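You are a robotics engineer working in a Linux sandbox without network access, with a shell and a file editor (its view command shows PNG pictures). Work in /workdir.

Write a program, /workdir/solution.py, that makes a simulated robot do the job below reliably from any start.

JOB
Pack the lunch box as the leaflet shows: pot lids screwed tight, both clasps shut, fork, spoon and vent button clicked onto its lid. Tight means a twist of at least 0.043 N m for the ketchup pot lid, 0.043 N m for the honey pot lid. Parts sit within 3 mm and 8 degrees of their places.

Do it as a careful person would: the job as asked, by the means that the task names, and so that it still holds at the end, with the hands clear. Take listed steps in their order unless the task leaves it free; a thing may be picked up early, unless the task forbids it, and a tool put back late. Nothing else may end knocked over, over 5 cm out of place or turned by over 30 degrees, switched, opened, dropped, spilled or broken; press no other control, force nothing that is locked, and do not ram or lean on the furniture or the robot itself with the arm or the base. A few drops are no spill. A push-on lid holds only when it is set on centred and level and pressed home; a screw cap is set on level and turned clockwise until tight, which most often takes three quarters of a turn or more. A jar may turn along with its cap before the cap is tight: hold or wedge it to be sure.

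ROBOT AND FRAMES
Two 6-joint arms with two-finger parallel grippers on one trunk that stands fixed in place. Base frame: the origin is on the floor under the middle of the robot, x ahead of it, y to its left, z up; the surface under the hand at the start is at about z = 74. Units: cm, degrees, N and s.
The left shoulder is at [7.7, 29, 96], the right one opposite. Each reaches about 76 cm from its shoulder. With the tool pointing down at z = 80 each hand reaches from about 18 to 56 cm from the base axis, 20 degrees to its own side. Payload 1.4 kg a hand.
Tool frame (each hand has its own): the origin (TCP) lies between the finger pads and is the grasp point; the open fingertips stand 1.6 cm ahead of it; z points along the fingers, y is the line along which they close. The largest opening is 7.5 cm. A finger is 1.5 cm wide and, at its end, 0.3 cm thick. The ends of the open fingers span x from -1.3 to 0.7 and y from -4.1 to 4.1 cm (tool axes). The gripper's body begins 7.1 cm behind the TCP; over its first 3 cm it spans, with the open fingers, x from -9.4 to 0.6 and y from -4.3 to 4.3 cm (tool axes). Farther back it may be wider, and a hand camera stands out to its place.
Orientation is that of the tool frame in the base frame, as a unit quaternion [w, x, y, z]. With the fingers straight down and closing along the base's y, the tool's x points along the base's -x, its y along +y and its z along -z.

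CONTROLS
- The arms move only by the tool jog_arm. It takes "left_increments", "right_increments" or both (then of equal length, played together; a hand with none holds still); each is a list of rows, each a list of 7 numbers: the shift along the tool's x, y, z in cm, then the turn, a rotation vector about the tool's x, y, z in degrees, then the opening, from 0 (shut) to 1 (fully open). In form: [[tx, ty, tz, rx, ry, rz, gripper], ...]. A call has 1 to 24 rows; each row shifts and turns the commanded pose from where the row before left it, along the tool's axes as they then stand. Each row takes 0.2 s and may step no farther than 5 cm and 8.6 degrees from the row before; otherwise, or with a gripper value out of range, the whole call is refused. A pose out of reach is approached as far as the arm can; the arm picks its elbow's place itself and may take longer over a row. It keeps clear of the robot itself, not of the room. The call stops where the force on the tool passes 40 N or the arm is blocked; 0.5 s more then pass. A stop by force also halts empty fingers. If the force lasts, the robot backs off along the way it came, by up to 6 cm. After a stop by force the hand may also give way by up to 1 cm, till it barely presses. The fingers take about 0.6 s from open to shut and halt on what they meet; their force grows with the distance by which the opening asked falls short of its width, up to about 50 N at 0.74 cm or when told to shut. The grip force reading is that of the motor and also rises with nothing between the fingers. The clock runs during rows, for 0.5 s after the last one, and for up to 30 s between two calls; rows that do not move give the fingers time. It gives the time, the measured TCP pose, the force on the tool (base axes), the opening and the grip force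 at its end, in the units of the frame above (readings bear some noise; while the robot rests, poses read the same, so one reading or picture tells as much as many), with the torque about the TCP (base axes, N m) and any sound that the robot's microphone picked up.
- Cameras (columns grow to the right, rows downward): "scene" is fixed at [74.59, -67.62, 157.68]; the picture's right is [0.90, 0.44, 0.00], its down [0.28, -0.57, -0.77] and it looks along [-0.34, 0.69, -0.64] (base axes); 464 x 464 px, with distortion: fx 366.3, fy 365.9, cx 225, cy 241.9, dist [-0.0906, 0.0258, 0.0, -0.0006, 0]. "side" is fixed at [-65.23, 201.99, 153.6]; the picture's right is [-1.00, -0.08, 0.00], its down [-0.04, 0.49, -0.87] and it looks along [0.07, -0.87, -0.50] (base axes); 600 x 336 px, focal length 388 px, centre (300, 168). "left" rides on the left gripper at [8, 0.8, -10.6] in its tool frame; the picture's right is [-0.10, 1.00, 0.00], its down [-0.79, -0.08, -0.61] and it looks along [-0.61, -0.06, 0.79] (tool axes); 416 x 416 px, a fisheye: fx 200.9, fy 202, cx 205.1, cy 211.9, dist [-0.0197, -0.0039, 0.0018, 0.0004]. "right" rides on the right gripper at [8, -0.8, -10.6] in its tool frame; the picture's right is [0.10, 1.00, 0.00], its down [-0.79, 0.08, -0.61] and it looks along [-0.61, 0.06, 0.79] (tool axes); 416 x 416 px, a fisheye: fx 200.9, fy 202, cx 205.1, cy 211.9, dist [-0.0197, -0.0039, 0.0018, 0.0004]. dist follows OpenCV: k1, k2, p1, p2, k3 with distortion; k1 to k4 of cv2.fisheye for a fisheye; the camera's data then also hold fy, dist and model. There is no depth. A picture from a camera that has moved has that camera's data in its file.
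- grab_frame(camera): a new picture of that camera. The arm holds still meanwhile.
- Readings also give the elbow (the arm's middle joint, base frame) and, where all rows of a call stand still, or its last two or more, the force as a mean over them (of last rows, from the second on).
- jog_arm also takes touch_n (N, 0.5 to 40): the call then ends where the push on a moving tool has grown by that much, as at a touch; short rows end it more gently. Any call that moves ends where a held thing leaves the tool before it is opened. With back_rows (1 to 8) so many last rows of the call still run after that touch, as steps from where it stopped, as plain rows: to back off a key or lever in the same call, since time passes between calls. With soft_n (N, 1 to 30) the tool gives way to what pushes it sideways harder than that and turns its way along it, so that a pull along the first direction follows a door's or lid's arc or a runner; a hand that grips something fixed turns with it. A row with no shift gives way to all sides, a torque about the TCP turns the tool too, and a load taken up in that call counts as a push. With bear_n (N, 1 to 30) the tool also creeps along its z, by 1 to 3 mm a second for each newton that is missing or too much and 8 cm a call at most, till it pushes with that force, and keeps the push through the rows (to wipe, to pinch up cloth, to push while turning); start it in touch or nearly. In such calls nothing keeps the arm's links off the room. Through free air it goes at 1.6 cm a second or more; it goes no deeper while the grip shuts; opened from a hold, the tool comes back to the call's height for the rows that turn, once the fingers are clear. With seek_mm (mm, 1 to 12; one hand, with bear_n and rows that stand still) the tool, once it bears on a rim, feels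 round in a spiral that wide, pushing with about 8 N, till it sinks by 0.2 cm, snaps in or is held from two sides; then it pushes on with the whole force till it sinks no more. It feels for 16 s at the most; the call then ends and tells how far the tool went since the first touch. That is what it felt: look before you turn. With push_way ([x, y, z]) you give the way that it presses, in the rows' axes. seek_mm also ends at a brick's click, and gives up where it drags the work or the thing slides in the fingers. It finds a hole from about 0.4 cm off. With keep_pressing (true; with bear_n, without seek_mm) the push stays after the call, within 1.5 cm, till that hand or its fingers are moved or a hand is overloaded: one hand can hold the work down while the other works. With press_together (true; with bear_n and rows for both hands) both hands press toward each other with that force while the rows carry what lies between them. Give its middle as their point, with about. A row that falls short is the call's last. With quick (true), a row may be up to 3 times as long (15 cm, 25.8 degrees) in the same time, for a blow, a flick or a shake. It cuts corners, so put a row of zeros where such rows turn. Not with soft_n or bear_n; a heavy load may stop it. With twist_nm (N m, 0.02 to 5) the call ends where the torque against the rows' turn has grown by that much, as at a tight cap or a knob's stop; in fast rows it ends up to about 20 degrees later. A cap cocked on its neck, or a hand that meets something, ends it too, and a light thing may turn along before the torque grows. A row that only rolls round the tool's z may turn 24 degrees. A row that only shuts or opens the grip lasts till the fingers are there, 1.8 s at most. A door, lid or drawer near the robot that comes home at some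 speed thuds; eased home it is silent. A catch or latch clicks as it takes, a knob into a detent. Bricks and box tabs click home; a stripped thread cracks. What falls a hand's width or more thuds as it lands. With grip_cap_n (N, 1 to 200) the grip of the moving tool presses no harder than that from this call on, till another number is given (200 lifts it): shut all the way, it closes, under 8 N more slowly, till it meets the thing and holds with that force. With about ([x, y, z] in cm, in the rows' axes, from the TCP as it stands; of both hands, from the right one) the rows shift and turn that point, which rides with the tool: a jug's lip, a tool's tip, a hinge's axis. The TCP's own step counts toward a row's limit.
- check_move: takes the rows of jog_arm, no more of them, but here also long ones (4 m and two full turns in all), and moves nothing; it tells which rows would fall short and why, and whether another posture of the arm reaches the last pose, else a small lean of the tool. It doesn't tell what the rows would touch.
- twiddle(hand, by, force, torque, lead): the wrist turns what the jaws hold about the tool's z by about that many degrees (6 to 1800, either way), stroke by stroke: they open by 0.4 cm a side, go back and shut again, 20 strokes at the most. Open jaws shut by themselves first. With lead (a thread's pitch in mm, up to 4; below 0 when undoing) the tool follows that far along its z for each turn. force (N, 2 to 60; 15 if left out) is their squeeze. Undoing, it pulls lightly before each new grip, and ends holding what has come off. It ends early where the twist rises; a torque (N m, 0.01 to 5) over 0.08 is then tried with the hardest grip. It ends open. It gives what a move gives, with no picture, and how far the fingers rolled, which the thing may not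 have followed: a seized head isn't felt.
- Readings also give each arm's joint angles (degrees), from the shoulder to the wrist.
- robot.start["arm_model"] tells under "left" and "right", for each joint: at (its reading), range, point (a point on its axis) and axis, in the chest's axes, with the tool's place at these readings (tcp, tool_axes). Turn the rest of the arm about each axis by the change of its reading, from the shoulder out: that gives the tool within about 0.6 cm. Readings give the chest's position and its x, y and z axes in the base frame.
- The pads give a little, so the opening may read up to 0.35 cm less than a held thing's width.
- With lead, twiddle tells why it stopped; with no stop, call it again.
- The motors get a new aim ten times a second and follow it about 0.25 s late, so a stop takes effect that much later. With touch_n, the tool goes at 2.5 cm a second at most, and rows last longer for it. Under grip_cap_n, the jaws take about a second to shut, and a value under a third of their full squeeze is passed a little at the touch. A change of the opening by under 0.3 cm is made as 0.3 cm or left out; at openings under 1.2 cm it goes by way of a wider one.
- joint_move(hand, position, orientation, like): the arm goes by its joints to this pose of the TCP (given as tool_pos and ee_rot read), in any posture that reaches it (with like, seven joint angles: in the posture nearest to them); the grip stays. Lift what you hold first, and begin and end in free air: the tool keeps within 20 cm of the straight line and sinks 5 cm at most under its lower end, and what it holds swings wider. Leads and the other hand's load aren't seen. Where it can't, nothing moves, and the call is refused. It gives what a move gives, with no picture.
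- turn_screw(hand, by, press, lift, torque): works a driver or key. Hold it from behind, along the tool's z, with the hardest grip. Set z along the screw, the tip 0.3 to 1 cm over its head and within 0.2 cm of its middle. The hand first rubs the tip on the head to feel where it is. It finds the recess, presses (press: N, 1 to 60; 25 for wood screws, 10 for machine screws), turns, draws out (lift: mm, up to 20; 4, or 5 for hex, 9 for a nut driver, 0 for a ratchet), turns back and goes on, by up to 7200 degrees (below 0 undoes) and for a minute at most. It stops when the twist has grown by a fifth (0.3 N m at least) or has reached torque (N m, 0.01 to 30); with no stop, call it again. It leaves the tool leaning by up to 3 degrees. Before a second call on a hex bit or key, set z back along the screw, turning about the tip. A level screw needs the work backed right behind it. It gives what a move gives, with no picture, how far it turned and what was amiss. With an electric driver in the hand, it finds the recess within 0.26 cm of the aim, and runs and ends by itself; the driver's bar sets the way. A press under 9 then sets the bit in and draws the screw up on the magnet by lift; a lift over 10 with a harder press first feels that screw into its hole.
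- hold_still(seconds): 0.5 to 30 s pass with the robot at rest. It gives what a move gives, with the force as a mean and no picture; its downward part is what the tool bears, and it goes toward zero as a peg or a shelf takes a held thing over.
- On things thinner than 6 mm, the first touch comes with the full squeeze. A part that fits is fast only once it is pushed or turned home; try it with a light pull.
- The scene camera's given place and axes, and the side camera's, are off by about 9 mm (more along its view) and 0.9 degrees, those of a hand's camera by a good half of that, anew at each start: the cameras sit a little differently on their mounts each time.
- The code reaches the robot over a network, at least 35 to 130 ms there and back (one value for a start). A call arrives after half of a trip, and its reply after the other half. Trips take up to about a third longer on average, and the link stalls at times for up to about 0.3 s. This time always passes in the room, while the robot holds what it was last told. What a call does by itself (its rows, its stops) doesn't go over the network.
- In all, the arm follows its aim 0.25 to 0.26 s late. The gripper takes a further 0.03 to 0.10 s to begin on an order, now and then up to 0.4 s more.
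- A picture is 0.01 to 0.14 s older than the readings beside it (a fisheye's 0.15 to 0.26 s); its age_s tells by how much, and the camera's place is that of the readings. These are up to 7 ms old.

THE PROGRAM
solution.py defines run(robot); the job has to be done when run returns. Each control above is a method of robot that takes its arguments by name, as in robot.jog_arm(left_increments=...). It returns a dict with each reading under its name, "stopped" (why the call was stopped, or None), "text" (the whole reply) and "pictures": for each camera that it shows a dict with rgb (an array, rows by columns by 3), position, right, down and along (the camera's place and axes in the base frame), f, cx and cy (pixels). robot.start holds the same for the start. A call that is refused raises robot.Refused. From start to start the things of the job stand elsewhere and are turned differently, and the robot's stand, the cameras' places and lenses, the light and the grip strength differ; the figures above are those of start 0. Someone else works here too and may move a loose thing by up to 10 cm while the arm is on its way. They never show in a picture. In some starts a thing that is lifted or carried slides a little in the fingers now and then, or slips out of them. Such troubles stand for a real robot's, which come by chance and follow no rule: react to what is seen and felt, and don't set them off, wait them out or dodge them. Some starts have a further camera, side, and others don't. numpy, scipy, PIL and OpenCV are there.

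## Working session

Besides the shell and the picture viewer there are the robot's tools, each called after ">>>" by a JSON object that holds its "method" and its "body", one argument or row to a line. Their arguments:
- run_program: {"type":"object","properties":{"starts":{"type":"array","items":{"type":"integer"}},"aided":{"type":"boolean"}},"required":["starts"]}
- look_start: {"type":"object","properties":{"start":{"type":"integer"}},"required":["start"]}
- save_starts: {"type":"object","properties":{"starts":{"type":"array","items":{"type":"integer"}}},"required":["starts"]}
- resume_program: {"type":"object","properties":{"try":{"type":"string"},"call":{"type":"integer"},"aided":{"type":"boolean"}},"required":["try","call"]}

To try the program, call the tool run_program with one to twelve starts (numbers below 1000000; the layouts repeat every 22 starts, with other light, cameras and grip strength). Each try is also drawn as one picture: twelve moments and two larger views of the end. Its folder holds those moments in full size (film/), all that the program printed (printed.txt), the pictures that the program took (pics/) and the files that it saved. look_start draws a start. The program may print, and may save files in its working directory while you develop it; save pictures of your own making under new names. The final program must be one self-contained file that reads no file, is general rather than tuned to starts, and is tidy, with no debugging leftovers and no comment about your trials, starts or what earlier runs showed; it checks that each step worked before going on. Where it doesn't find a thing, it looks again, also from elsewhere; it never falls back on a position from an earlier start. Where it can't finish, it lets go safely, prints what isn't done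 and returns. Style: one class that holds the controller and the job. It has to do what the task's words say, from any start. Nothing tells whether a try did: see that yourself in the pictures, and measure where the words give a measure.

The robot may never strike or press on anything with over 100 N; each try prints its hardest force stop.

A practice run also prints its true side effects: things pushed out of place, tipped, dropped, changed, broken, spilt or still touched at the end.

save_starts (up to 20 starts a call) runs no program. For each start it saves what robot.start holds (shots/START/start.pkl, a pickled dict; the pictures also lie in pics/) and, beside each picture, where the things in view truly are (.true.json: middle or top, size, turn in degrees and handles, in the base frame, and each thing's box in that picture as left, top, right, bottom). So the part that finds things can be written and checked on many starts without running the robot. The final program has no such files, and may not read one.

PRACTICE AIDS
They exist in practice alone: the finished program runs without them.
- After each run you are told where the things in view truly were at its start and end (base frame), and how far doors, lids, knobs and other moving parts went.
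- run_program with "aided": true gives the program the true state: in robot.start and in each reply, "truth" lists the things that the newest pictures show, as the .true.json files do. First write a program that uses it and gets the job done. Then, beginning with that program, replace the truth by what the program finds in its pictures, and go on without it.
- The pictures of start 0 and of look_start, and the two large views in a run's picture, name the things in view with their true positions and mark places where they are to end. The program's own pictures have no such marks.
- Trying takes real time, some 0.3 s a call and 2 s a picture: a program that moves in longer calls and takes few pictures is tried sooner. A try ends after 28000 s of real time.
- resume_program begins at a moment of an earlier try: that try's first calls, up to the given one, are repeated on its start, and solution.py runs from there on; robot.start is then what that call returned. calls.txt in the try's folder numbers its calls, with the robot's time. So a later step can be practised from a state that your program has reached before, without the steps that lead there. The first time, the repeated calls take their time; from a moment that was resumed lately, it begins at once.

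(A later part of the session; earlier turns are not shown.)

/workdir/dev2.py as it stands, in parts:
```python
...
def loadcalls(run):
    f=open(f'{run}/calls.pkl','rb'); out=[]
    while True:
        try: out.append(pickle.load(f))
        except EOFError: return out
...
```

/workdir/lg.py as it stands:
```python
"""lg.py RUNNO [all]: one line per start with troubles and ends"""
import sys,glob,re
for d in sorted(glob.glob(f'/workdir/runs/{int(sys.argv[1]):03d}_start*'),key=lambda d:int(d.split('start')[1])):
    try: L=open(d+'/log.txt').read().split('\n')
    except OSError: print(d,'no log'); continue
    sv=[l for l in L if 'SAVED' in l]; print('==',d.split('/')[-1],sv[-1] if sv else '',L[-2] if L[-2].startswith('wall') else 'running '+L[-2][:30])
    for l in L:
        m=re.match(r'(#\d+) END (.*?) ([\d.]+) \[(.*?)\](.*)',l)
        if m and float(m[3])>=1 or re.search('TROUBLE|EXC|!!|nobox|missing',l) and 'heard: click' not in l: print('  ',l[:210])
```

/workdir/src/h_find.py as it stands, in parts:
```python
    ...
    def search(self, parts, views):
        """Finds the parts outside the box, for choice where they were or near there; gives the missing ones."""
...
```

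>>> {"method": "run_program", "body": {
  "starts": [0,2,3,9,10,11,12,13],
  "aided": true
}}

```text
start 0: the program ran to its end; ended at 1238 s after 772 calls; force stops 0; side effects: lunch bread0 broken; lunch tomato broken; picture: runs/040_start0/film.png
truly, at the start (base frame, cm): lunch box middle [50.6, 1.6, 77.6], turned -96.0 degrees; divider middle [51.0, -15.3, 77.5], turned -88.0 degrees; divider middle [51.2, -19.7, 77.5], turned -88.0 degrees; ice pack middle [48.3, -29.3, 75.5], turned -177.0 degrees; egg bread finger middle [58.5, -28.2, 75.6], turned -102.0 degrees; egg bread finger middle [41.5, -28.1, 75.6], turned 163.0 degrees; pink snack cup middle [30.5, 4.2, 76.1], turned -113.0 degrees; purple snack cup middle [28.2, -10.7, 76.1], turned 140.0 degrees; cherry tomato middle [38.7, -13.9, 76.2], turned -88.0 degrees; round cheese middle [53.8, 19.1, 75.8], turned -90.0 degrees; ketchup pot middle [38.5, 21.8, 76.5], turned 92.0 degrees; honey pot middle [25.4, 36.5, 76.5], turned 170.0 degrees; lunch box lid middle [45.6, 33.3, 76.2], turned 2.0 degrees; ketchup pot lid middle [23.6, 29.4, 75.2], turned -61.0 degrees; honey pot lid middle [26.3, 45.4, 74.6], turned 23.0 degrees; lunch fork middle [37.5, 12.6, 75.3], turned -88.0 degrees
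truly, at the end (base frame, cm): lunch box middle [40.8, 2.1, 77.6], turned -67.0 degrees; divider middle [42.4, -1.5, 77.4], turned -67.0 degrees; divider middle [39.3, 5.7, 77.4], turned -67.0 degrees; ice pack middle [37.7, 9.2, 75.9], turned -67.0 degrees; egg bread finger middle [58.8, -26.9, 75.6], turned -102.0 degrees; egg bread finger middle [37.7, 9.4, 77.4], turned 113.0 degrees; pink snack cup middle [32.8, -29.5, 76.1], turned -161.0 degrees; purple snack cup middle [28.2, -10.7, 76.1], turned 140.0 degrees; cherry tomato middle [28.6, -3.9, 76.2], turned 36.0 degrees; round cheese middle [53.8, 19.1, 75.8], turned -90.0 degrees; ketchup pot middle [38.5, 21.8, 76.5], turned 92.0 degrees; honey pot middle [25.4, 36.5, 76.5], turned 170.0 degrees; lunch box lid middle [45.6, 33.3, 76.2], turned 2.0 degrees; ketchup pot lid middle [23.6, 29.4, 75.2], turned -61.0 degrees; honey pot lid middle [26.3, 45.4, 74.6], turned 23.0 degrees; lunch fork middle [29.2, 21.5, 75.3], turned -28.0 degrees
Trying again: the fingers missed the tomato.
Trying again: the fingers missed the tomato.
Trying again: the fingers missed the tomato.
Trying again: the fingers missed the bread.
Trying again: the fingers missed the bread.
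Trying again: the fingers missed the bread.
Trying again: the fingers missed the bread.
Trying again: the fingers missed the bread.
Trying again: the fingers missed the bread.
Not done: bread, purple cup, pink cup, cheese, tomato, honey pot, ketchup pot, honey pot lid, ketchup pot lid, box lid, vent button, spoon, fork, clasps

start 2: the program ran to its end; ended at 1931 s after 1234 calls; force stops 2, the hardest at 40 N; side effects: none; picture: runs/040_start2/film.png
truly, at the start (base frame, cm): lunch box middle [59.4, -14.5, 77.6], turned -90.0 degrees; divider middle [59.7, -34.8, 77.5], turned -90.0 degrees; divider middle [59.7, -39.2, 77.5], turned -90.0 degrees; ice pack middle [67.8, -45.4, 75.5], turned 77.0 degrees; egg bread finger middle [42.7, -39.8, 75.6], turned -87.0 degrees; egg bread finger middle [38.1, -49.5, 75.6], turned -82.0 degrees; pink snack cup middle [38.4, -23.5, 76.1], turned 117.0 degrees; purple snack cup middle [33.4, -31.4, 75.9], turned -177.0 degrees; cherry tomato middle [47.4, -32.9, 76.2], turned -90.0 degrees; round cheese middle [52.7, -29.6, 75.8], turned -98.0 degrees; ketchup pot middle [37.6, 15.7, 76.5], turned 65.0 degrees; honey pot middle [34.7, 0.1, 76.5], turned -83.0 degrees; lunch box lid middle [56.6, 16.8, 76.2], turned 83.0 degrees; ketchup pot lid middle [41.7, 7.4, 75.4], turned 59.0 degrees; honey pot lid middle [36.0, 23.8, 75.0], turned -149.0 degrees; lunch fork middle [47.2, -6.4, 75.3], turned -90.0 degrees
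truly, at the end (base frame, cm): lunch box middle [46.6, -12.6, 77.6], turned -92.0 degrees; divider middle [46.8, -8.8, 77.4], turned -92.0 degrees; divider middle [46.4, -16.6, 77.4], turned -92.0 degrees; ice pack middle [46.7, -4.9, 75.9], turned -91.0 degrees; egg bread finger middle [46.7, -4.8, 79.0], turned -91.0 degrees; egg bread finger middle [46.9, -4.8, 77.4], turned -91.0 degrees; pink snack cup middle [49.9, -12.7, 76.5], turned 146.0 degrees; purple snack cup middle [42.3, -12.6, 76.5], turned -83.0 degrees; cherry tomato middle [50.2, -12.8, 77.0], turned 21.0 degrees; round cheese middle [42.6, -12.7, 76.6], turned -37.0 degrees; ketchup pot middle [49.9, -20.5, 76.9], turned 136.0 degrees; honey pot middle [42.8, -20.3, 76.9], turned 40.0 degrees; lunch box lid middle [47.0, -12.6, 81.6], turned -91.0 degrees; ketchup pot lid middle [49.9, -20.5, 78.3], turned 179.0 degrees; honey pot lid middle [42.8, -20.3, 78.3], turned -48.0 degrees; lunch fork middle [41.2, -44.1, 75.3], turned 179.0 degrees
Trying again: the pink cup has slipped out of the fingers.
Trying again: the box is not where it was.
Trying again: the box is not where it was.
Trying again: the box is not where it was.
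Trying again: the box is not where it was.
Trying again: the box is not where it was.
Trying again: the box is not where it was.
May not sit exactly in place: purple cup, pink cup, cheese, ketchup pot lid, box lid
Not done: vent button, spoon, fork

start 3: the program ran to its end; ended at 1250 s after 805 calls; force stops 1, the hardest at 40 N; side effects: lunch bread1 broken; picture: runs/040_start3/film.png
truly, at the start (base frame, cm): lunch box middle [48.5, -9.0, 77.6], turned -90.0 degrees; divider middle [49.0, -29.3, 77.5], turned -90.0 degrees; divider middle [49.0, -33.7, 77.5], turned -90.0 degrees; ice pack middle [55.9, -47.4, 75.2], turned 128.0 degrees; egg bread finger middle [35.4, -47.2, 75.3], turned -95.0 degrees; egg bread finger middle [34.4, -40.9, 75.6], turned -95.0 degrees; pink snack cup middle [24.9, -16.5, 76.1], turned -144.0 degrees; purple snack cup middle [29.3, -31.8, 76.1], turned -139.0 degrees; cherry tomato middle [36.7, -27.5, 76.2], turned -90.0 degrees; round cheese middle [22.5, -2.5, 75.5], turned -86.0 degrees; ketchup pot middle [26.6, -24.2, 76.5], turned 91.0 degrees; honey pot middle [25.7, 8.2, 76.5], turned 161.0 degrees; lunch box lid middle [45.6, 29.4, 76.1], turned -76.0 degrees; ketchup pot lid middle [54.2, 11.2, 75.4], turned -70.0 degrees; honey pot lid middle [24.4, 19.1, 75.4], turned -51.0 degrees; lunch fork middle [36.3, -1.0, 75.3], turned -90.0 degrees
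truly, at the end (base frame, cm): lunch box middle [40.4, -5.0, 77.6], turned -81.0 degrees; divider middle [39.8, -1.1, 77.4], turned -81.0 degrees; divider middle [41.0, -8.9, 77.4], turned -81.0 degrees; egg bread finger middle [39.2, 2.8, 77.2], turned -81.0 degrees; pink snack cup middle [43.9, -4.6, 76.5], turned -69.0 degrees; honey pot middle [38.1, -13.3, 76.9], turned -97.0 degrees; lunch box lid middle [40.4, -5.1, 81.4], turned -81.0 degrees; ketchup pot lid middle [45.2, -12.1, 78.3], turned 42.0 degrees; honey pot lid middle [38.1, -13.3, 78.3], turned 48.0 degrees; lunch fork middle [44.7, -4.4, 81.6], turned -80.0 degrees; lunch spoon middle [36.0, -5.8, 81.6], turned -81.0 degrees; vent button middle [39.1, 2.8, 81.7], turned -39.0 degrees; right lunch box clasp middle [42.4, -17.0, 80.3], turned to -0.0 degrees (shut 0.0, open 100.0); divider stand middle [49.0, -31.3, 75.7], turned -91.0 degrees; egg carrier middle [47.5, 52.5, 77.0], turned -90.0 degrees; left lunch box clasp middle [38.4, 6.9, 80.3], turned to -0.0 degrees (shut 0.0, open 100.0)
truly, parts that move: right lunch box clasp turns from 0 (shut) to 100 (open) degrees: -0 at the start, -0 to -0 on the way, -0 at the end; left lunch box clasp turns from 0 (shut) to 100 (open) degrees: -0 at the start, -0 to -0 on the way, -0 at the end
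Trying again: the bread does not sit well in the fingers.
The lunch box is packed.

start 9: the program ran to its end; ended at 1237 s after 798 calls; force stops 0; side effects: lunch bread1 broken; lunch tomato broken; picture: runs/040_start9/film.png
truly, at the start (base frame, cm): lunch box middle [52.1, -9.6, 77.6], turned 93.0 degrees; divider middle [49.4, -28.4, 77.5], turned -90.0 degrees; divider middle [49.3, -32.8, 77.5], turned -90.0 degrees; ice pack middle [34.2, -48.5, 74.7], turned -91.0 degrees; egg bread finger middle [49.2, -39.9, 75.6], turned 66.0 degrees; egg bread finger middle [27.7, -39.3, 75.6], turned 89.0 degrees; pink snack cup middle [26.2, -15.3, 76.1], turned 138.0 degrees; purple snack cup middle [28.2, -32.1, 76.1], turned 91.0 degrees; cherry tomato middle [37.1, -26.6, 76.2], turned -90.0 degrees; round cheese middle [32.4, -5.4, 75.8], turned 91.0 degrees; ketchup pot middle [26.3, -2.3, 76.5], turned -9.0 degrees; honey pot middle [22.0, 13.9, 76.1], turned -74.0 degrees; lunch box lid middle [48.0, 24.4, 76.2], turned 72.0 degrees; ketchup pot lid middle [29.8, 13.6, 75.4], turned -92.0 degrees; honey pot lid middle [24.7, 25.2, 75.4], turned -30.0 degrees; lunch fork middle [36.7, -0.1, 75.3], turned -90.0 degrees
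truly, at the end (base frame, cm): lunch box middle [40.4, -4.5, 77.6], turned 113.0 degrees; divider middle [42.0, -8.0, 77.4], turned -67.0 degrees; divider middle [38.8, -1.0, 77.4], turned -66.0 degrees; ice pack middle [43.5, -11.6, 75.9], turned -67.0 degrees; egg bread finger middle [43.6, -11.6, 77.4], turned 116.0 degrees; egg bread finger middle [43.8, -11.7, 79.0], turned 116.0 degrees; pink snack cup middle [37.3, -5.9, 76.5], turned -139.0 degrees; purple snack cup middle [43.6, -3.1, 76.5], turned -154.0 degrees; cherry tomato middle [37.1, -26.4, 76.2], turned -91.0 degrees; round cheese middle [43.7, -3.0, 76.6], turned 132.0 degrees; ketchup pot middle [26.3, -2.3, 76.5], turned -9.0 degrees; honey pot middle [22.0, 13.9, 76.1], turned -74.0 degrees; lunch box lid middle [48.0, 24.4, 76.2], turned 72.0 degrees; ketchup pot lid middle [29.8, 13.6, 75.4], turned -92.0 degrees; honey pot lid middle [24.7, 25.2, 75.4], turned -30.0 degrees; lunch fork middle [37.2, -36.6, 75.3], turned -90.0 degrees
Trying again: the fingers missed the bread.
Trying again: the fingers missed the tomato.
Trying again: the fingers missed the tomato.
Trying again: the fingers missed the tomato.
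Trying again: the fingers missed the tomato.
Trying again: the fingers missed the tomato.
Trying again: the fingers missed the tomato.
May not sit exactly in place: bread
Not done: tomato, honey pot, ketchup pot, honey pot lid, ketchup pot lid, box lid, vent button, spoon, fork, clasps

start 10: the program ran to its end; ended at 835 s after 534 calls; force stops 0; side effects: none; picture: runs/040_start10/film.png
truly, at the start (base frame, cm): lunch box middle [54.7, -7.2, 77.6], turned -73.0 degrees; divider middle [54.0, -34.3, 77.5], turned -90.0 degrees; divider middle [54.0, -38.7, 77.5], turned -90.0 degrees; ice pack middle [50.0, -49.7, 75.5], turned 126.0 degrees; egg bread finger middle [37.0, -39.5, 75.6], turned -87.0 degrees; egg bread finger middle [33.7, -45.7, 75.6], turned -77.0 degrees; pink snack cup middle [27.6, -21.3, 75.9], turned -158.0 degrees; purple snack cup middle [30.6, -32.3, 76.1], turned -85.0 degrees; cherry tomato middle [41.7, -32.5, 76.2], turned -90.0 degrees; round cheese middle [35.3, 0.6, 75.8], turned -36.0 degrees; ketchup pot middle [27.4, 1.9, 76.2], turned -32.0 degrees; honey pot middle [31.0, 24.4, 76.1], turned 81.0 degrees; lunch box lid middle [51.2, 23.1, 76.1], turned -38.0 degrees; ketchup pot lid middle [27.9, 9.7, 75.2], turned 38.0 degrees; honey pot lid middle [32.7, 17.0, 75.4], turned -90.0 degrees; lunch fork middle [41.3, -6.0, 75.3], turned -90.0 degrees
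truly, at the end (base frame, cm): lunch box middle [40.7, -4.6, 77.6], turned -91.0 degrees; divider middle [40.8, -0.7, 77.4], turned -91.0 degrees; divider middle [40.6, -8.5, 77.4], turned -91.0 degrees; ice pack middle [40.7, 3.2, 75.9], turned 89.0 degrees; egg bread finger middle [41.1, 3.2, 77.4], turned -90.0 degrees; egg bread finger middle [33.7, -45.7, 75.6], turned -77.0 degrees; pink snack cup middle [27.5, -21.3, 75.9], turned -157.0 degrees; purple snack cup middle [30.6, -32.3, 76.1], turned -85.0 degrees; cherry tomato middle [41.7, -32.5, 76.2], turned -90.0 degrees; round cheese middle [41.0, 14.7, 75.8], turned 8.0 degrees; ketchup pot middle [27.4, 1.9, 76.2], turned -32.0 degrees; honey pot middle [31.0, 24.4, 76.1], turned 81.0 degrees; lunch box lid middle [51.2, 23.1, 76.1], turned -38.0 degrees; ketchup pot lid middle [27.9, 9.7, 75.2], turned 38.0 degrees; honey pot lid middle [32.7, 17.0, 75.4], turned -90.0 degrees; lunch fork middle [46.0, -45.2, 75.3], turned -150.0 degrees
Trying again: the spoon is not where it was.
Trying again: the bread is out of reach.
Trying again: the bread is out of reach.
Trying again: the bread is out of reach.
Trying again: the bread is out of reach.
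Trying again: the bread is out of reach.
Trying again: the bread is out of reach.
Not done: bread, bread, purple cup, pink cup, cheese, tomato, honey pot, ketchup pot, honey pot lid, ketchup pot lid, box lid, vent button, spoon, fork, clasps

start 11: the program ran to its end; ended at 1378 s after 908 calls; force stops 0; side effects: lunch bread1 broken; picture: runs/040_start11/film.png
truly, at the start (base frame, cm): lunch box middle [54.4, -4.2, 77.6], turned -89.0 degrees; divider middle [55.2, -24.5, 77.5], turned -89.0 degrees; divider middle [55.3, -28.9, 77.5], turned -89.0 degrees; ice pack middle [59.1, -38.1, 75.5], turned -59.0 degrees; egg bread finger middle [38.3, -30.0, 75.6], turned -86.0 degrees; egg bread finger middle [33.1, -39.0, 75.6], turned -172.0 degrees; pink snack cup middle [35.0, -13.0, 76.1], turned -89.0 degrees; purple snack cup middle [30.9, -23.3, 76.1], turned -97.0 degrees; cherry tomato middle [42.9, -22.9, 76.2], turned -89.0 degrees; round cheese middle [47.7, -36.1, 75.8], turned 79.0 degrees; ketchup pot middle [35.4, 2.6, 76.5], turned -75.0 degrees; honey pot middle [34.2, 11.0, 76.5], turned -89.0 degrees; lunch box lid middle [50.1, 32.1, 76.2], turned 49.0 degrees; ketchup pot lid middle [33.3, 19.0, 75.4], turned -89.0 degrees; honey pot lid middle [31.7, 33.2, 75.1], turned 40.0 degrees; lunch fork middle [42.1, 3.6, 75.3], turned -89.0 degrees
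truly, at the end (base frame, cm): lunch box middle [30.9, -3.3, 77.6], turned -32.0 degrees; divider middle [34.3, -5.4, 77.4], turned -32.0 degrees; divider middle [27.6, -1.1, 77.4], turned -33.0 degrees; ice pack middle [24.3, 1.0, 75.9], turned -33.0 degrees; egg bread finger middle [24.2, 1.0, 78.7], turned -33.0 degrees; egg bread finger middle [24.1, 1.2, 77.2], turned -31.0 degrees; pink snack cup middle [32.9, -0.3, 76.5], turned 42.0 degrees; purple snack cup middle [28.8, -6.1, 76.5], turned 26.0 degrees; cherry tomato middle [33.0, -0.1, 77.0], turned 64.0 degrees; round cheese middle [28.9, -6.0, 76.6], turned 176.0 degrees; ketchup pot middle [39.4, -4.5, 76.9], turned -110.0 degrees; honey pot middle [35.5, -10.6, 76.9], turned -137.0 degrees; lunch box lid middle [50.1, 32.1, 76.2], turned 49.0 degrees; ketchup pot lid middle [33.3, 19.0, 75.4], turned -89.0 degrees; honey pot lid middle [35.5, -10.6, 78.5], turned -53.0 degrees; lunch fork middle [33.5, 25.1, 75.3], turned -29.0 degrees
Trying again: the bread does not sit well in the fingers.
Trying again: the honey pot lid has slipped out of the fingers.
Trying again: the box is not where it was.
Trying again: the box is not where it was.
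Trying again: the box is not where it was.
Trying again: the box is not where it was.
Trying again: the box is not where it was.
May not sit exactly in place: bread
Not done: honey pot lid, ketchup pot lid, box lid, vent button, spoon, fork, clasps

start 12: the program ran to its end; ended at 1844 s after 1202 calls; force stops 0; side effects: lunch bread0 broken; picture: runs/040_start12/film.png
truly, at the start (base frame, cm): lunch box middle [51.5, -5.0, 77.6], turned -87.0 degrees; divider middle [49.1, -24.3, 77.5], turned -91.0 degrees; divider middle [49.0, -28.7, 77.5], turned -91.0 degrees; ice pack middle [40.9, -38.6, 75.5], turned -175.0 degrees; egg bread finger middle [32.0, -29.2, 75.6], turned -88.0 degrees; egg bread finger middle [52.2, -37.7, 75.6], turned -126.0 degrees; pink snack cup middle [29.3, -12.2, 76.1], turned -91.0 degrees; purple snack cup middle [29.2, -21.0, 76.1], turned -91.0 degrees; cherry tomato middle [36.9, -22.3, 76.2], turned -91.0 degrees; round cheese middle [22.3, -23.0, 75.4], turned -107.0 degrees; ketchup pot middle [22.9, 5.4, 76.2], turned -78.0 degrees; honey pot middle [22.9, -4.5, 76.2], turned -85.0 degrees; lunch box lid middle [45.9, 24.5, 76.2], turned -1.0 degrees; ketchup pot lid middle [29.5, 15.4, 75.4], turned 75.0 degrees; honey pot lid middle [26.9, 29.6, 75.4], turned -136.0 degrees; lunch fork middle [36.9, 4.2, 75.3], turned -91.0 degrees
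truly, at the end (base frame, cm): lunch box middle [41.5, -2.2, 77.6], turned -67.0 degrees; divider middle [43.1, -5.8, 77.4], turned -67.0 degrees; divider middle [40.0, 1.5, 77.4], turned -67.0 degrees; ice pack middle [38.3, 4.9, 75.9], turned -67.0 degrees; egg bread finger middle [38.5, 5.0, 77.4], turned -67.0 degrees; pink snack cup middle [44.9, -0.6, 76.5], turned -92.0 degrees; purple snack cup middle [38.6, -3.4, 76.5], turned -13.0 degrees; ketchup pot middle [47.8, -7.9, 76.9], turned 105.0 degrees; honey pot middle [41.2, -10.7, 76.9], turned 92.0 degrees; lunch box lid middle [41.5, -2.1, 81.4], turned -67.0 degrees; ketchup pot lid middle [47.8, -7.9, 78.3], turned -142.0 degrees; honey pot lid middle [41.2, -10.7, 78.3], turned 54.0 degrees; lunch fork middle [45.6, -0.4, 81.6], turned -67.0 degrees; lunch spoon middle [37.5, -3.9, 81.6], turned -67.0 degrees; vent button middle [38.4, 5.2, 81.7], turned 101.0 degrees; divider stand middle [49.1, -26.5, 75.7], turned -91.0 degrees
truly, parts that move: right lunch box clasp turns from 0 (shut) to 100 (open) degrees: 100 at the start, -0 to 100 on the way, -0 at the end; left lunch box clasp turns from 0 (shut) to 100 (open) degrees: 100 at the start, -0 to 100 on the way, -0 at the end
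Trying again: the bread has slipped out of the fingers.
Trying again: the fingers missed the bread.
Trying again: the bread is not where it was.
Trying again: the fingers do not get down beside the honey pot.
Trying again: the fingers do not get down beside the honey pot.
Trying again: the ketchup pot is out of reach.
Trying again: the fingers missed the ketchup pot.
May not sit exactly in place: purple cup, cheese
The lunch box is packed.

start 13: the program ran to its end; ended at 627 s after 401 calls; force stops 0; side effects: none; picture: runs/040_start13/film.png
truly, at the start (base frame, cm): lunch box middle [51.7, 1.5, 77.6], turned -80.0 degrees; divider middle [49.0, -14.3, 77.5], turned -90.0 degrees; divider middle [49.0, -18.7, 77.5], turned -90.0 degrees; ice pack middle [44.9, -28.2, 75.5], turned -156.0 degrees; egg bread finger middle [27.4, -22.6, 75.6], turned 127.0 degrees; egg bread finger middle [26.2, -30.5, 75.6], turned -89.0 degrees; pink snack cup middle [24.3, -11.9, 76.1], turned -140.0 degrees; purple snack cup middle [59.4, -30.4, 75.7], turned 85.0 degrees; cherry tomato middle [36.7, -12.5, 76.2], turned -90.0 degrees; round cheese middle [24.2, 4.7, 75.8], turned -44.0 degrees; ketchup pot middle [28.5, 14.0, 76.5], turned -90.0 degrees; honey pot middle [41.8, 23.7, 76.5], turned -5.0 degrees; lunch box lid middle [46.3, 41.1, 76.2], turned 101.0 degrees; ketchup pot lid middle [22.1, 29.9, 75.1], turned -61.0 degrees; honey pot lid middle [28.3, 40.7, 75.4], turned 19.0 degrees; lunch fork middle [36.3, 14.0, 75.3], turned -90.0 degrees
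truly, at the end (base frame, cm): lunch box middle [39.5, 2.5, 77.6], turned -101.0 degrees; divider middle [38.7, -1.4, 77.4], turned -101.0 degrees; divider middle [40.2, 6.4, 77.4], turned -101.0 degrees; ice pack middle [44.9, -28.2, 75.5], turned -156.0 degrees; egg bread finger middle [27.4, -22.6, 75.6], turned 127.0 degrees; egg bread finger middle [26.2, -30.5, 75.6], turned -89.0 degrees; pink snack cup middle [24.3, -11.9, 76.1], turned -140.0 degrees; purple snack cup middle [59.4, -30.4, 75.7], turned 85.0 degrees; cherry tomato middle [36.3, -27.6, 76.2], turned -132.0 degrees; round cheese middle [24.2, 4.7, 75.8], turned -44.0 degrees; ketchup pot middle [28.5, 14.0, 76.5], turned -90.0 degrees; honey pot middle [41.8, 23.7, 76.5], turned -5.0 degrees; lunch box lid middle [46.3, 41.1, 76.2], turned 101.0 degrees; ketchup pot lid middle [22.1, 29.9, 75.1], turned -61.0 degrees; honey pot lid middle [28.3, 40.7, 75.4], turned 19.0 degrees; lunch fork middle [31.3, 34.7, 75.3], turned -1.0 degrees
Trying again: the ice pack is out of reach.
Trying again: the ice pack is out of reach.
Trying again: the ice pack is out of reach.
Trying again: the ice pack is out of reach.
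Trying again: the ice pack is out of reach.
Trying again: the ice pack is out of reach.
Not done: ice pack, bread, bread, purple cup, pink cup, cheese, tomato, honey pot, ketchup pot, honey pot lid, ketchup pot lid, box lid, vent button, spoon, fork, clasps
```

```bash
cd /workdir && python lg.py 40 | cut -c1-190 | grep -v "not where it was seen_box" | head -120; cat t_soft.py
```

```text
== 040_start0 #768 SAVED bread wall 1604 cpu 108 mem 268
   #126 !! [] stopped in row 9 (right hand): the held thing left the tool; the commanded pose is now the measured one
   #126 TROUBLE the fingers missed the tomato pick:1742 < set_aside:1782 < bring_box:1811 < pack:1840 < attempt:2116
   #183 TROUBLE the fingers missed the tomato pick:1742 < set_aside:1782 < bring_box:1811 < pack:1840 < attempt:2116
   #240 TROUBLE the fingers missed the tomato pick:1742 < set_aside:1782 < bring_box:1811 < pack:1840 < attempt:2116
   #297 !! [] stopped in row 9 (right hand): the held thing left the tool; the commanded pose is now the measured one
   #451 !! [] stopped in row 9 (right hand): the held thing left the tool; the commanded pose is now the measured one
   #484 !! [] stopped in row 9 (right hand): the held thing left the tool; the commanded pose is now the measured one
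   #484 TROUBLE the fingers missed the bread pick:1742 < fetch:1831 < pack:1844 < attempt:2116
   #541 TROUBLE the fingers missed the bread pick:1742 < fetch:1831 < pack:1844 < attempt:2116
   #598 TROUBLE the fingers missed the bread pick:1742 < fetch:1831 < pack:1844 < attempt:2116
   #656 TROUBLE the fingers missed the bread pick:1742 < fetch:1831 < pack:1844 < attempt:2116
   #712 TROUBLE the fingers missed the bread pick:1742 < fetch:1831 < pack:1844 < attempt:2116
   #768 TROUBLE the fingers missed the bread pick:1742 < fetch:1831 < pack:1844 < attempt:2116
== 040_start2 #1232 SAVED vent button wall 2947 cpu 128 mem 409
   #111 !! [] stopped in row 9 (right hand): the force on the tool passed its limit at 40 N (the readings are from after the
   #247 !! [] stopped in row 9 (right hand): the held thing left the tool; the commanded pose is now the measured one
   #292 !! [] stopped in row 5 (right hand): the held thing left the tool; the commanded pose is now the measured one
   #309 END purple cup 3.74 [-.34 -.71 .06 .91 .06 -.94] [-.32 -4.31 .40 -18.0 .00]
   #316 !! [] stopped in row 5 (right hand): the held thing left the tool; the commanded pose is now the measured one
   #336 END purple cup 2.22 [0.02 -.47 .07 .78 .10 -1.26] [-.03 -4.10 .40 -17.0 .00]
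   #342 !! [] stopped in row 4 (right hand): the held thing left the tool; the commanded pose is now the measured one
   #360 END purple cup 3.66 [0.09 -.76 .06 .60 .55 -1.47] [0.08 -4.40 .40 10.0 .00]
   #368 !! [] stopped in row 6 (right hand): the held thing left the tool; the commanded pose is now the measured one
   #404 END pink cup 2.66 [0.43 .35 .19 .44 .08 .29] [0.33 4.01 .40 -131.0 .00]
   #411 !! [] stopped in row 7 (right hand): the held thing left the tool; the commanded pose is now the measured one
   #429 !! [] stopped in row 2 (right hand): the held thing left the tool; the commanded pose is now the measured one
   #429 TROUBLE the pink cup has slipped out of the fingers lose:925 < send:910 < nudge:990 < trim:1022 < lay:1915
   #479 missing pink cup [49.9 -12.3 75.5]
   #502 END pink cup 1.13 [0.20 -.13 .17 .72 -.41 -.64] [0.14 3.50 .40 -117.0 .00]
   #527 END pink cup 1.76 [-.14 .34 .18 .78 -.43 -.54] [-.27 4.00 .40 -119.0 .00]
   #535 !! [] stopped in row 5 (right hand): the held thing left the tool; the commanded pose is now the measured one
   #549 END pink cup 1.81 [-.05 -.38 .17 .74 -.71 -.17] [-.16 3.30 .40 -123.0 .00]
   #569 END cheese 2.23 [0.15 -.44 .12 .38 -.15 -.03] [0.17 -4.00 .80 56.0 .00]
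   #576 !! [] stopped in row 9 (right hand): the held thing left the tool; the commanded pose is now the measured one
   #727 END honey pot lid 1.25 [0.12 -.21 .38 -.40 4.93 1.66] [7.92 -3.43 2.90 43.0 6.00]
   #788 END ketchup pot lid 1.45 [0.02 -.30 .26 1.19 1.91 .90] [7.78 3.57 2.90 -89.0 .00]
   #798 !! [] stopped in row 3 (left hand): the force on the tool passed its limit at 40 N (the readings are from after the 
   #847 END box lid 1.01 [-.05 -.16 -.03 .62 -.52 -.56] [0.10 .00 5.20 .00 .00]
   #899 END box lid 1.97 [0.11 .11 .21 1.58 .03 -1.09] [0.09 .30 5.20 .00 2.00]
   #954 END box lid 2.21 [0.20 .10 .34 1.50 -.94 .32] [0.19 .41 5.20 2.00 2.00]
   #971 nobox (np.float32(0.4296458), np.float32(138.34595))
   #971 nobox (np.float32(0.43182075), np.float32(139.04628))
   #971 nobox (np.float32(0.43100488), np.float32(138.78357))
   #1021 nobox (np.float32(0.5786511), np.float32(200.79193))
   #1021 nobox (np.float32(0.5785396), np.float32(201.33179))
   #1021 nobox (np.float32(0.56618077), np.float32(197.03091))
   #1069 nobox (np.float32(0.4950509), np.float32(139.60435))
   #1069 nobox (np.float32(0.4995005), np.float32(140.85915))
   #1069 nobox (np.float32(0.5038826), np.float32(142.0949))
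   #1134 nobox (np.float32(0.47489312), np.float32(160.03899))
   #1134 nobox (np.float32(0.47427782), np.float32(160.30591))
   #1134 nobox (np.float32(0.47221625), np.float32(159.13687))
   #1184 nobox (np.float32(0.5953015), np.float32(205.97432))
   #1184 nobox (np.float32(0.5869399), np.float32(203.66814))
   #1184 nobox (np.float32(0.597844), np.float32(207.45187))
   #1232 nobox (np.float32(0.48584908), np.float32(138.95284))
   #1232 nobox (np.float32(0.48199224), np.float32(138.33177))
   #1232 nobox (np.float32(0.48774385), np.float32(139.98248))
== 040_start3 #802 SAVED end wall 2088 cpu 67 mem 271
   #254 !! [] stopped in row 9 (right hand): the held thing left the tool; the commanded pose is now the measured one
   #258 TROUBLE the bread does not sit well in the fingers measure:1691 < sighted:1758 < bring:1891 < lay:1908 < pack:1850
   #332 !! [] stopped in row 9 (right hand): the held thing left the tool; the commanded pose is now the measured one
   #357 !! [] stopped in row 9 (right hand): the held thing left the tool; the commanded pose is now the measured one
   #380 !! [] stopped in row 7 (right hand): the force on the tool passed its limit at 40 N (the readings are from after the
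   #446 END cheese 1.30 [0.01 .17 .39 2.74 .11 -.49] [0.06 -3.45 .80 15.0 .00]
   #467 END tomato 1.36 [0.28 .04 .19 -.12 .04 .70] [0.18 3.72 .80 96.0 .00]
== 040_start9 #794 SAVED tomato wall 1669 cpu 76 mem 269
   #274 !! [] stopped in row 9 (right hand): the held thing left the tool; the commanded pose is now the measured one
   #305 !! [] stopped in row 9 (right hand): the held thing left the tool; the commanded pose is now the measured one
   #305 TROUBLE the fingers missed the bread pick:1742 < fetch:1831 < pack:1844 < attempt:2116
   #379 END bread 1.32 [0.13 -.25 .11 .85 .34 2.36] [-7.79 -.17 1.80 3.00 .00] [-7.86 -.36 3.40 4.00 .00]
   #413 END bread 2.27 [-.03 -.47 -.68 -1.54 3.04 2.02] [-7.79 -.17 1.80 3.00 .00] [-7.96 -.32 3.40 3.00 .00]
   #507 !! [] stopped in row 9 (right hand): the held thing left the tool; the commanded pose is now the measured one
   #507 TROUBLE the fingers missed the tomato pick:1742 < fetch:1831 < pack:1844 < attempt:2116
   #564 TROUBLE the fingers missed the tomato pick:1742 < fetch:1831 < pack:1844 < attempt:2116
   #621 TROUBLE the fingers missed the tomato pick:1742 < fetch:1831 < pack:1844 < attempt:2116
   #679 TROUBLE the fingers missed the tomato pick:1742 < fetch:1831 < pack:1844 < attempt:2116
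   #736 TROUBLE the fingers missed the tomato pick:1742 < fetch:1831 < pack:1844 < attempt:2116
   #794 TROUBLE the fingers missed the tomato pick:1742 < fetch:1831 < pack:1844 < attempt:2116
== 040_start10 #532 SAVED bread wall 1165 cpu 84 mem 269
   #67 TROUBLE the spoon is not where it was locate:1638 < approach:1719 < pick:1728 < set_aside:1782 < bring_box:1811
   #331 END bread 1.61 [-.00 .34 .05 -.95 -.64 .48] [-7.81 .26 1.80 1.00 .00]
   #336 TROUBLE the bread is out of reach allowed_plan:1705 < approach:1711 < pick:1728 < fetch:1831 < pack:1844
   #340 TROUBLE the bread is out of reach allowed_plan:1705 < approach:1711 < pick:1728 < fetch:1831 < pack:1844
   #388 TROUBLE the bread is out of reach allowed_plan:1705 < approach:1711 < pick:1728 < fetch:1831 < pack:1844
   #436 TROUBLE the bread is out of reach allowed_plan:1705 < approach:1711 < pick:1728 < fetch:1831 < pack:1844
   #484 TROUBLE the bread is out of reach allowed_plan:1705 < approach:1711 < pick:1728 < fetch:1831 < pack:1844
   #532 TROUBLE the bread is out of reach allowed_plan:1705 < approach:1711 < pick:1728 < fetch:1831 < pack:1844
== 040_start11 #906 SAVED honey pot lid wall 2023 cpu 73 mem 271
   #92 !! [] stopped in row 8 (right hand): the held thing left the tool; the commanded pose is now the measured one
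   #276 !! [] stopped in row 9 (right hand): the held thing left the tool; the commanded pose is now the measured one
   #280 TROUBLE the bread does not sit well in the fingers measure:1691 < sighted:1758 < bring:1891 < lay:1908 < pack:1850
   #354 !! [] stopped in row 9 (right hand): the held thing left the tool; the commanded pose is now the measured one
   #379 END bread 1.57 [-.23 .23 -.04 -1.58 -2.12 1.57] [-8.10 .20 1.60 1.00 .00]
   #526 END tomato 1.27 [0.17 .21 .09 -.54 -.11 .10] [0.10 3.80 .80 96.0 .00]
   #664 !! [] stopped in row 9 (left hand): the held thing left the tool; the commanded pose is now the measured one
   #664 TROUBLE the honey pot lid has slipped out of the fingers lose:925 < send:910 < screw:1977 < pack:1850 < attempt:2116
   #714 nobox (np.float32(0.014056794), np.float32(3.2611763))
   #714 nobox (np.float32(0.047320798), np.float32(10.2212925))
   #714 nobox (np.float32(0.42114553), np.float32(78.33307))
   #762 nobox (np.float32(0.009620861), np.float32(2.6264951))
   #762 nobox (np.float32(0.088201694), np.float32(24.167265))
   #762 nobox (np.float32(0.47998393), np.float32(97.43674))
   #810 nobox (np.float32(0.018450271), np.float32(5.129175))
   #810 nobox (np.float32(0.047916077), np.float32(12.745677))
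   #810 nobox (np.float32(0.4208947), np.float32(101.43562))
   #858 nobox (np.float32(0.015310868), np.float32(3.4755669))
   #858 nobox (np.float32(0.04453624), np.float32(9.352611))
   #858 nobox (np.float32(0.13054411), np.float32(16.18747))
   #906 nobox (np.float32(0.013559891), np.float32(3.6611705))
   #906 nobox (np.float32(0.08540311), np.float32(23.400452))
   #906 nobox (np.float32(0.4700353), np.float32(97.29731))
== 040_start12 #1199 SAVED end wall 2697 cpu 95 mem 270
   #233 END ice pack 1.23 [0.07 .25 .08 -.32 .55 -.02] [-7.68 .33 .40 .00 .00]
   #256 END ice pack 1.19 [0.05 -.24 -.02 .45 .02 .69] [-7.82 -.26 .40 1.00 .00]
   #267 !! [] stopped in row 9 (right hand): the held thing left the tool; the commanded pose is now the measured one
   #268 !! [] stopped in row 2 (right hand): the held thing left the tool; the commanded pose is now the measured one
   #268 TROUBLE the bread has slipped out of the fingers lose:925 < send:910 < go:970 < lift:1752 < fetch:1832
   #326 TROUBLE the fingers missed the bread pick:1742 < fetch:1831 < pack:1844 < attempt:2116
from dev2 import *
import re,glob
for r in sys.argv[2:]:
 for d in sorted(glob.glob(f'runs/{int(r):03d}_start*')):
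  C=loadcalls(d); name=None
  for l in open(d+'/log.txt'):
    m=re.match(r'#\d+ PLAN (.*) (left|right)',l)
    if m: name,h=m[1],m[2]
    m=re.match(r'#(\d+) picked',l)
    if m and re.search(sys.argv[1],name):
        n=int(m[1]); seq=[]
        for nm,k,rep in C[n:n+45]:
            if nm=='grab_frame': continue
            if k.get('grip_cap_n')==200: break
            seq.append((rep[h+'_width'],rep[h+'_grasp_force']))
        s=np.array(seq); print(d[-6:],n,name,h[0],'first %.2f/%.1f'%tuple(s[0]),'then',' '.join('%.2f/%.1f'%tuple(x) for x in s[1:3]),'min w %.2f max F %.1f'%(s[:,0].min(),s[:,1].max()))
```

```bash
cd /workdir && python t_soft.py 'bread|tomato|cheese|cup' 40 | cut -c1-130; python - <<'E'
from dev2 import *
C=loadcalls('runs/040_start0')
for n in (125,126,127,183): print(n,{k:(np.round(v,2)[[0,-1]] if 'incr' in k else v) for k,v in C[n][1].items()},C[n][2]['clock'],C[n][2]['right_width'],C[n][2]['right_grasp_force'])
print(C[126][2]['text'])
E
```

```text
125 {'right_increments': array([[ 0.16,  0.01,  0.23, -0.2 ,  0.42,  0.09,  0.62],
       [ 0.  ,  0.  ,  0.  ,  0.  ,  0.  ,  0.  ,  0.62]])} 231.1 4.62 0.1
126 {'grip_cap_n': 4, 'right_increments': array([[-0.23, -0.18, -0.49,  0.27, -0.8 ,  0.11,  0.36],
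       [ 0.  ,  0.  ,  0.  ,  0.  ,  0.  ,  0.  ,  0.36]])} 233.7 2.76 0.1
127 {'grip_cap_n': 200, 'left_increments': array([[ 0.05, -0.17,  0.07, -0.09, -0.06, -0.13,  0.43],
       [ 0.  ,  0.  ,  0.  ,  0.  ,  0.  ,  0.  ,  0.43]])} 234.9 2.76 0.1
183 {'grip_cap_n': 4, 'right_increments': array([[-0.27, -0.15, -0.53,  0.18, -0.85, -0.01,  0.36],
       [ 0.  ,  0.  ,  0.  ,  0.  ,  0.  ,  0.  ,  0.36]])} 331.7 2.83 0.1
clock: 233.7
left_tool_pos: [25.45, 37.76, 98.48]
left_ee_rot: [0.003, 0.009, 1.0, -0.013]
left_wrist_force: [0.1, 0.6, 0.4]
left_mean force: [-1.05, -1.18, -0.7]
left_torque: [-0.02, -0.01, 0.0]
left_width: 2.42
left_grasp_force: 0.0
left_joint angles: [-18.9, -4.5, 0.0, 107.8, 77.0, 88.5, -19.9]
left_elbow: [5.98, 30.01, 122.3]
right_tool_pos: [38.42, -14.43, 77.63]
right_ee_rot: [-0.023, -0.447, 0.894, 0.006]
right_wrist_force: [0.6, 0.9, 0.0]
right_mean force: [-0.55, 0.12, -0.06]
right_torque: [-0.03, -0.04, 0.01]
right_width: 2.76
right_grasp_force: 0.1
right_joint angles: [28.2, 42.8, 0.0, 94.4, 45.4, 89.2, -24.8]
right_elbow: [23.62, -20.6, 115.4]
right joints allow a turn about the tool's z of: [150.0, -90.0]
chest position: [0.01, -0.01, 96.01]
chest axes: [[1.0, 0.0, 0.0], [0.0, 1.0, 0.0], [0.0, 0.0, 1.0]]
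stopped in row 9 (right hand): the held thing left the tool; the commanded pose is now the measured oneTraceback (most recent call last):
  File "/workdir/t_soft.py", line 16, in <module>
    s=np.array(seq); print(d[-6:],n,name,h[0],'first %.2f/%.1f'%tuple(s[0]),'then',' '.join('%.2f/%.1f'%tuple(x) for x in s[1:3]),'min w %.2f max F %.1f'%(s[:,0].min(),s[:,1].max()))
                                                                      ~^^^
IndexError: index 0 is out of bounds for axis 0 with size 0
```

```bash
cd /workdir && cat > t_soft.py <<'E'
from dev2 import *
import re,glob
for r in sys.argv[2:]:
 for d in sorted(glob.glob(f'runs/{int(r):03d}_start*')):
  C=loadcalls(d); name=None
  for l in open(d+'/log.txt'):
    m=re.match(r'#\d+ PLAN (.*) (left|right)',l)
    if m: name,h=m[1],m[2]
    m=re.match(r'#(\d+) picked',l)
    if m and re.search(sys.argv[1],name):
        n=int(m[1]); seq=[]
        for nm,k,rep in C[n:n+45]:
            if nm!='jog_arm' or h+'_increments' not in k: continue
            if seq and k[h+'_increments'][0][6]>C[n][1][h+'_increments'][0][6]+.01: break
            seq.append((rep[h+'_width'],rep[h+'_grasp_force']))
        s=np.array(seq); print(d[-7:].replace('start',''),n,name[:8],h[0],'from %.1f'%C[n-1][2][h+'_width'],'L' if C[n][2]['stopped'] else '',' '.join('%.2f/%.1f'%tuple(x) for x in s[:3]),'| %.2f %.1f-%.1f'%(s[:,0].min(),s[:,1].min(),s[:,1].max()))
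E
python t_soft.py 'bread|tomato|cheese' 40 | sort -k3,3 -s | cut -c1-100
```

```text
_0 451 bread r from 5.3 L 2.90/5.5 2.90/5.6 2.90/5.3 | 2.90 5.3-6.1
_0 484 bread r from 5.3 L 3.11/0.1 | 3.11 0.1-0.1
_0 541 bread r from 5.3  3.11/0.1 | 3.11 0.1-0.1
_0 598 bread r from 5.3  3.11/0.1 | 3.11 0.1-0.1
_0 656 bread r from 5.3  3.11/0.1 | 3.11 0.1-0.1
_0 712 bread r from 5.3  3.18/0.0 | 3.18 0.0-0.0
_0 768 bread r from 5.4  3.18/0.1 | 3.18 0.1-0.1
10 306 bread r from 5.2  3.14/2.5 3.14/2.9 3.14/3.2 | 3.14 2.4-3.5
11 276 bread r from 5.4 L 2.88/5.1 4.08/0.2 3.20/0.1 | 2.88 0.0-5.1
11 354 bread r from 5.4 L 3.04/3.0 3.04/3.3 3.04/3.0 | 3.04 2.2-3.3
11 386 bread r from 4.6  3.12/2.5 3.12/2.2 3.12/3.1 | 3.12 2.0-3.1
12 267 bread r from 5.3 L 3.20/3.1 3.04/0.0 | 3.04 0.0-3.1
12 326 bread r from 5.3  3.16/0.0 | 3.16 0.0-0.0
12 437 bread r from 5.3  3.00/1.2 3.00/1.6 3.00/1.3 | 3.00 1.2-2.6
12 465 bread r from 5.4 L 3.04/3.3 3.04/2.5 3.04/2.1 | 3.04 2.1-3.7
_2 247 bread r from 5.4 L 3.04/3.1 3.04/3.0 3.04/3.0 | 3.04 3.0-3.8
_2 268 bread r from 4.8  3.04/3.1 3.04/3.5 3.04/3.2 | 3.04 2.6-3.5
_3 254 bread r from 5.4 L 2.91/4.7 2.85/4.8 3.15/0.1 | 2.85 0.0-4.8
_3 332 bread r from 5.3 L 3.00/3.2 3.00/3.0 3.00/2.9 | 3.00 2.4-3.2
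_3 357 bread r from 5.3 L 2.98/3.6 2.98/4.1 2.98/3.9 | 2.98 3.4-4.1
_9 274 bread r from 5.3 L 3.00/4.9 3.00/5.2 3.00/5.6 | 3.00 4.6-5.7
_9 305 bread r from 5.4 L 3.13/0.1 | 3.13 0.1-0.1
_9 363 bread r from 5.3  3.10/0.7 3.10/0.5 3.10/0.9 | 3.10 0.1-1.1
_9 387 bread r from 5.0  3.13/0.7 3.10/0.2 3.10/0.0 | 3.10 0.0-0.7
10 161 cheese l from 5.2  3.14/6.3 3.14/6.5 3.14/6.0 | 3.14 6.0-6.7
11 478 cheese r from 5.2  3.16/3.1 3.16/4.4 3.16/3.9 | 3.16 3.1-4.4
12 609 cheese r from 5.2  3.20/3.7 3.20/4.0 3.20/3.5 | 3.20 3.4-5.0
_2 556 cheese r from 5.2  3.06/11.2 3.06/11.3 3.06/10.6 | 3.06 10.6-11.3
_3 429 cheese r from 5.2  3.06/9.2 3.06/9.3 3.06/9.2 | 3.06 8.8-9.8
_9 108 cheese l from 5.2  3.16/2.6 3.16/2.6 3.16/2.1 | 3.16 2.1-3.0
_9 480 cheese l from 5.2  3.16/2.5 3.16/2.6 3.16/1.9 | 3.16 1.9-2.7
_0 126 tomato r from 4.6 L 2.76/0.1 | 2.76 0.1-0.1
_0 183 tomato r from 4.4  2.83/0.1 | 2.83 0.1-0.1
_0 240 tomato r from 4.8  2.83/0.1 | 2.83 0.1-0.1
_0 297 tomato r from 4.8 L 2.69/5.1 2.69/5.5 2.69/5.3 | 2.69 4.5-5.5
11 500 tomato r from 3.6  2.80/3.8 2.80/3.9 2.80/3.4 | 2.80 3.2-4.3
12 633 tomato r from 4.8  2.77/3.3 2.77/4.1 2.77/4.7 | 2.77 3.3-4.7
13 109 tomato r from 4.7 L 2.72/5.6 2.72/5.8 2.72/5.8 | 2.72 5.4-5.8
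_2 576 tomato r from 4.8 L 2.74/6.9 2.74/6.9 2.74/7.0 | 2.74 6.9-7.5
_3 453 tomato r from 4.8  2.77/5.6 2.77/5.3 2.77/4.9 | 2.77 4.8-5.6
_9 507 tomato r from 4.7 L 2.73/0.1 | 2.73 0.1-0.1
_9 564 tomato r from 4.7  2.81/0.1 | 2.81 0.1-0.1
_9 621 tomato r from 4.7  2.81/0.0 | 2.81 0.0-0.0
_9 679 tomato r from 4.7  2.81/0.1 | 2.81 0.1-0.1
_9 736 tomato r from 4.7  2.59/0.1 | 2.59 0.1-0.1
_9 794 tomato r from 4.7  2.81/0.1 | 2.81 0.1-0.1
```

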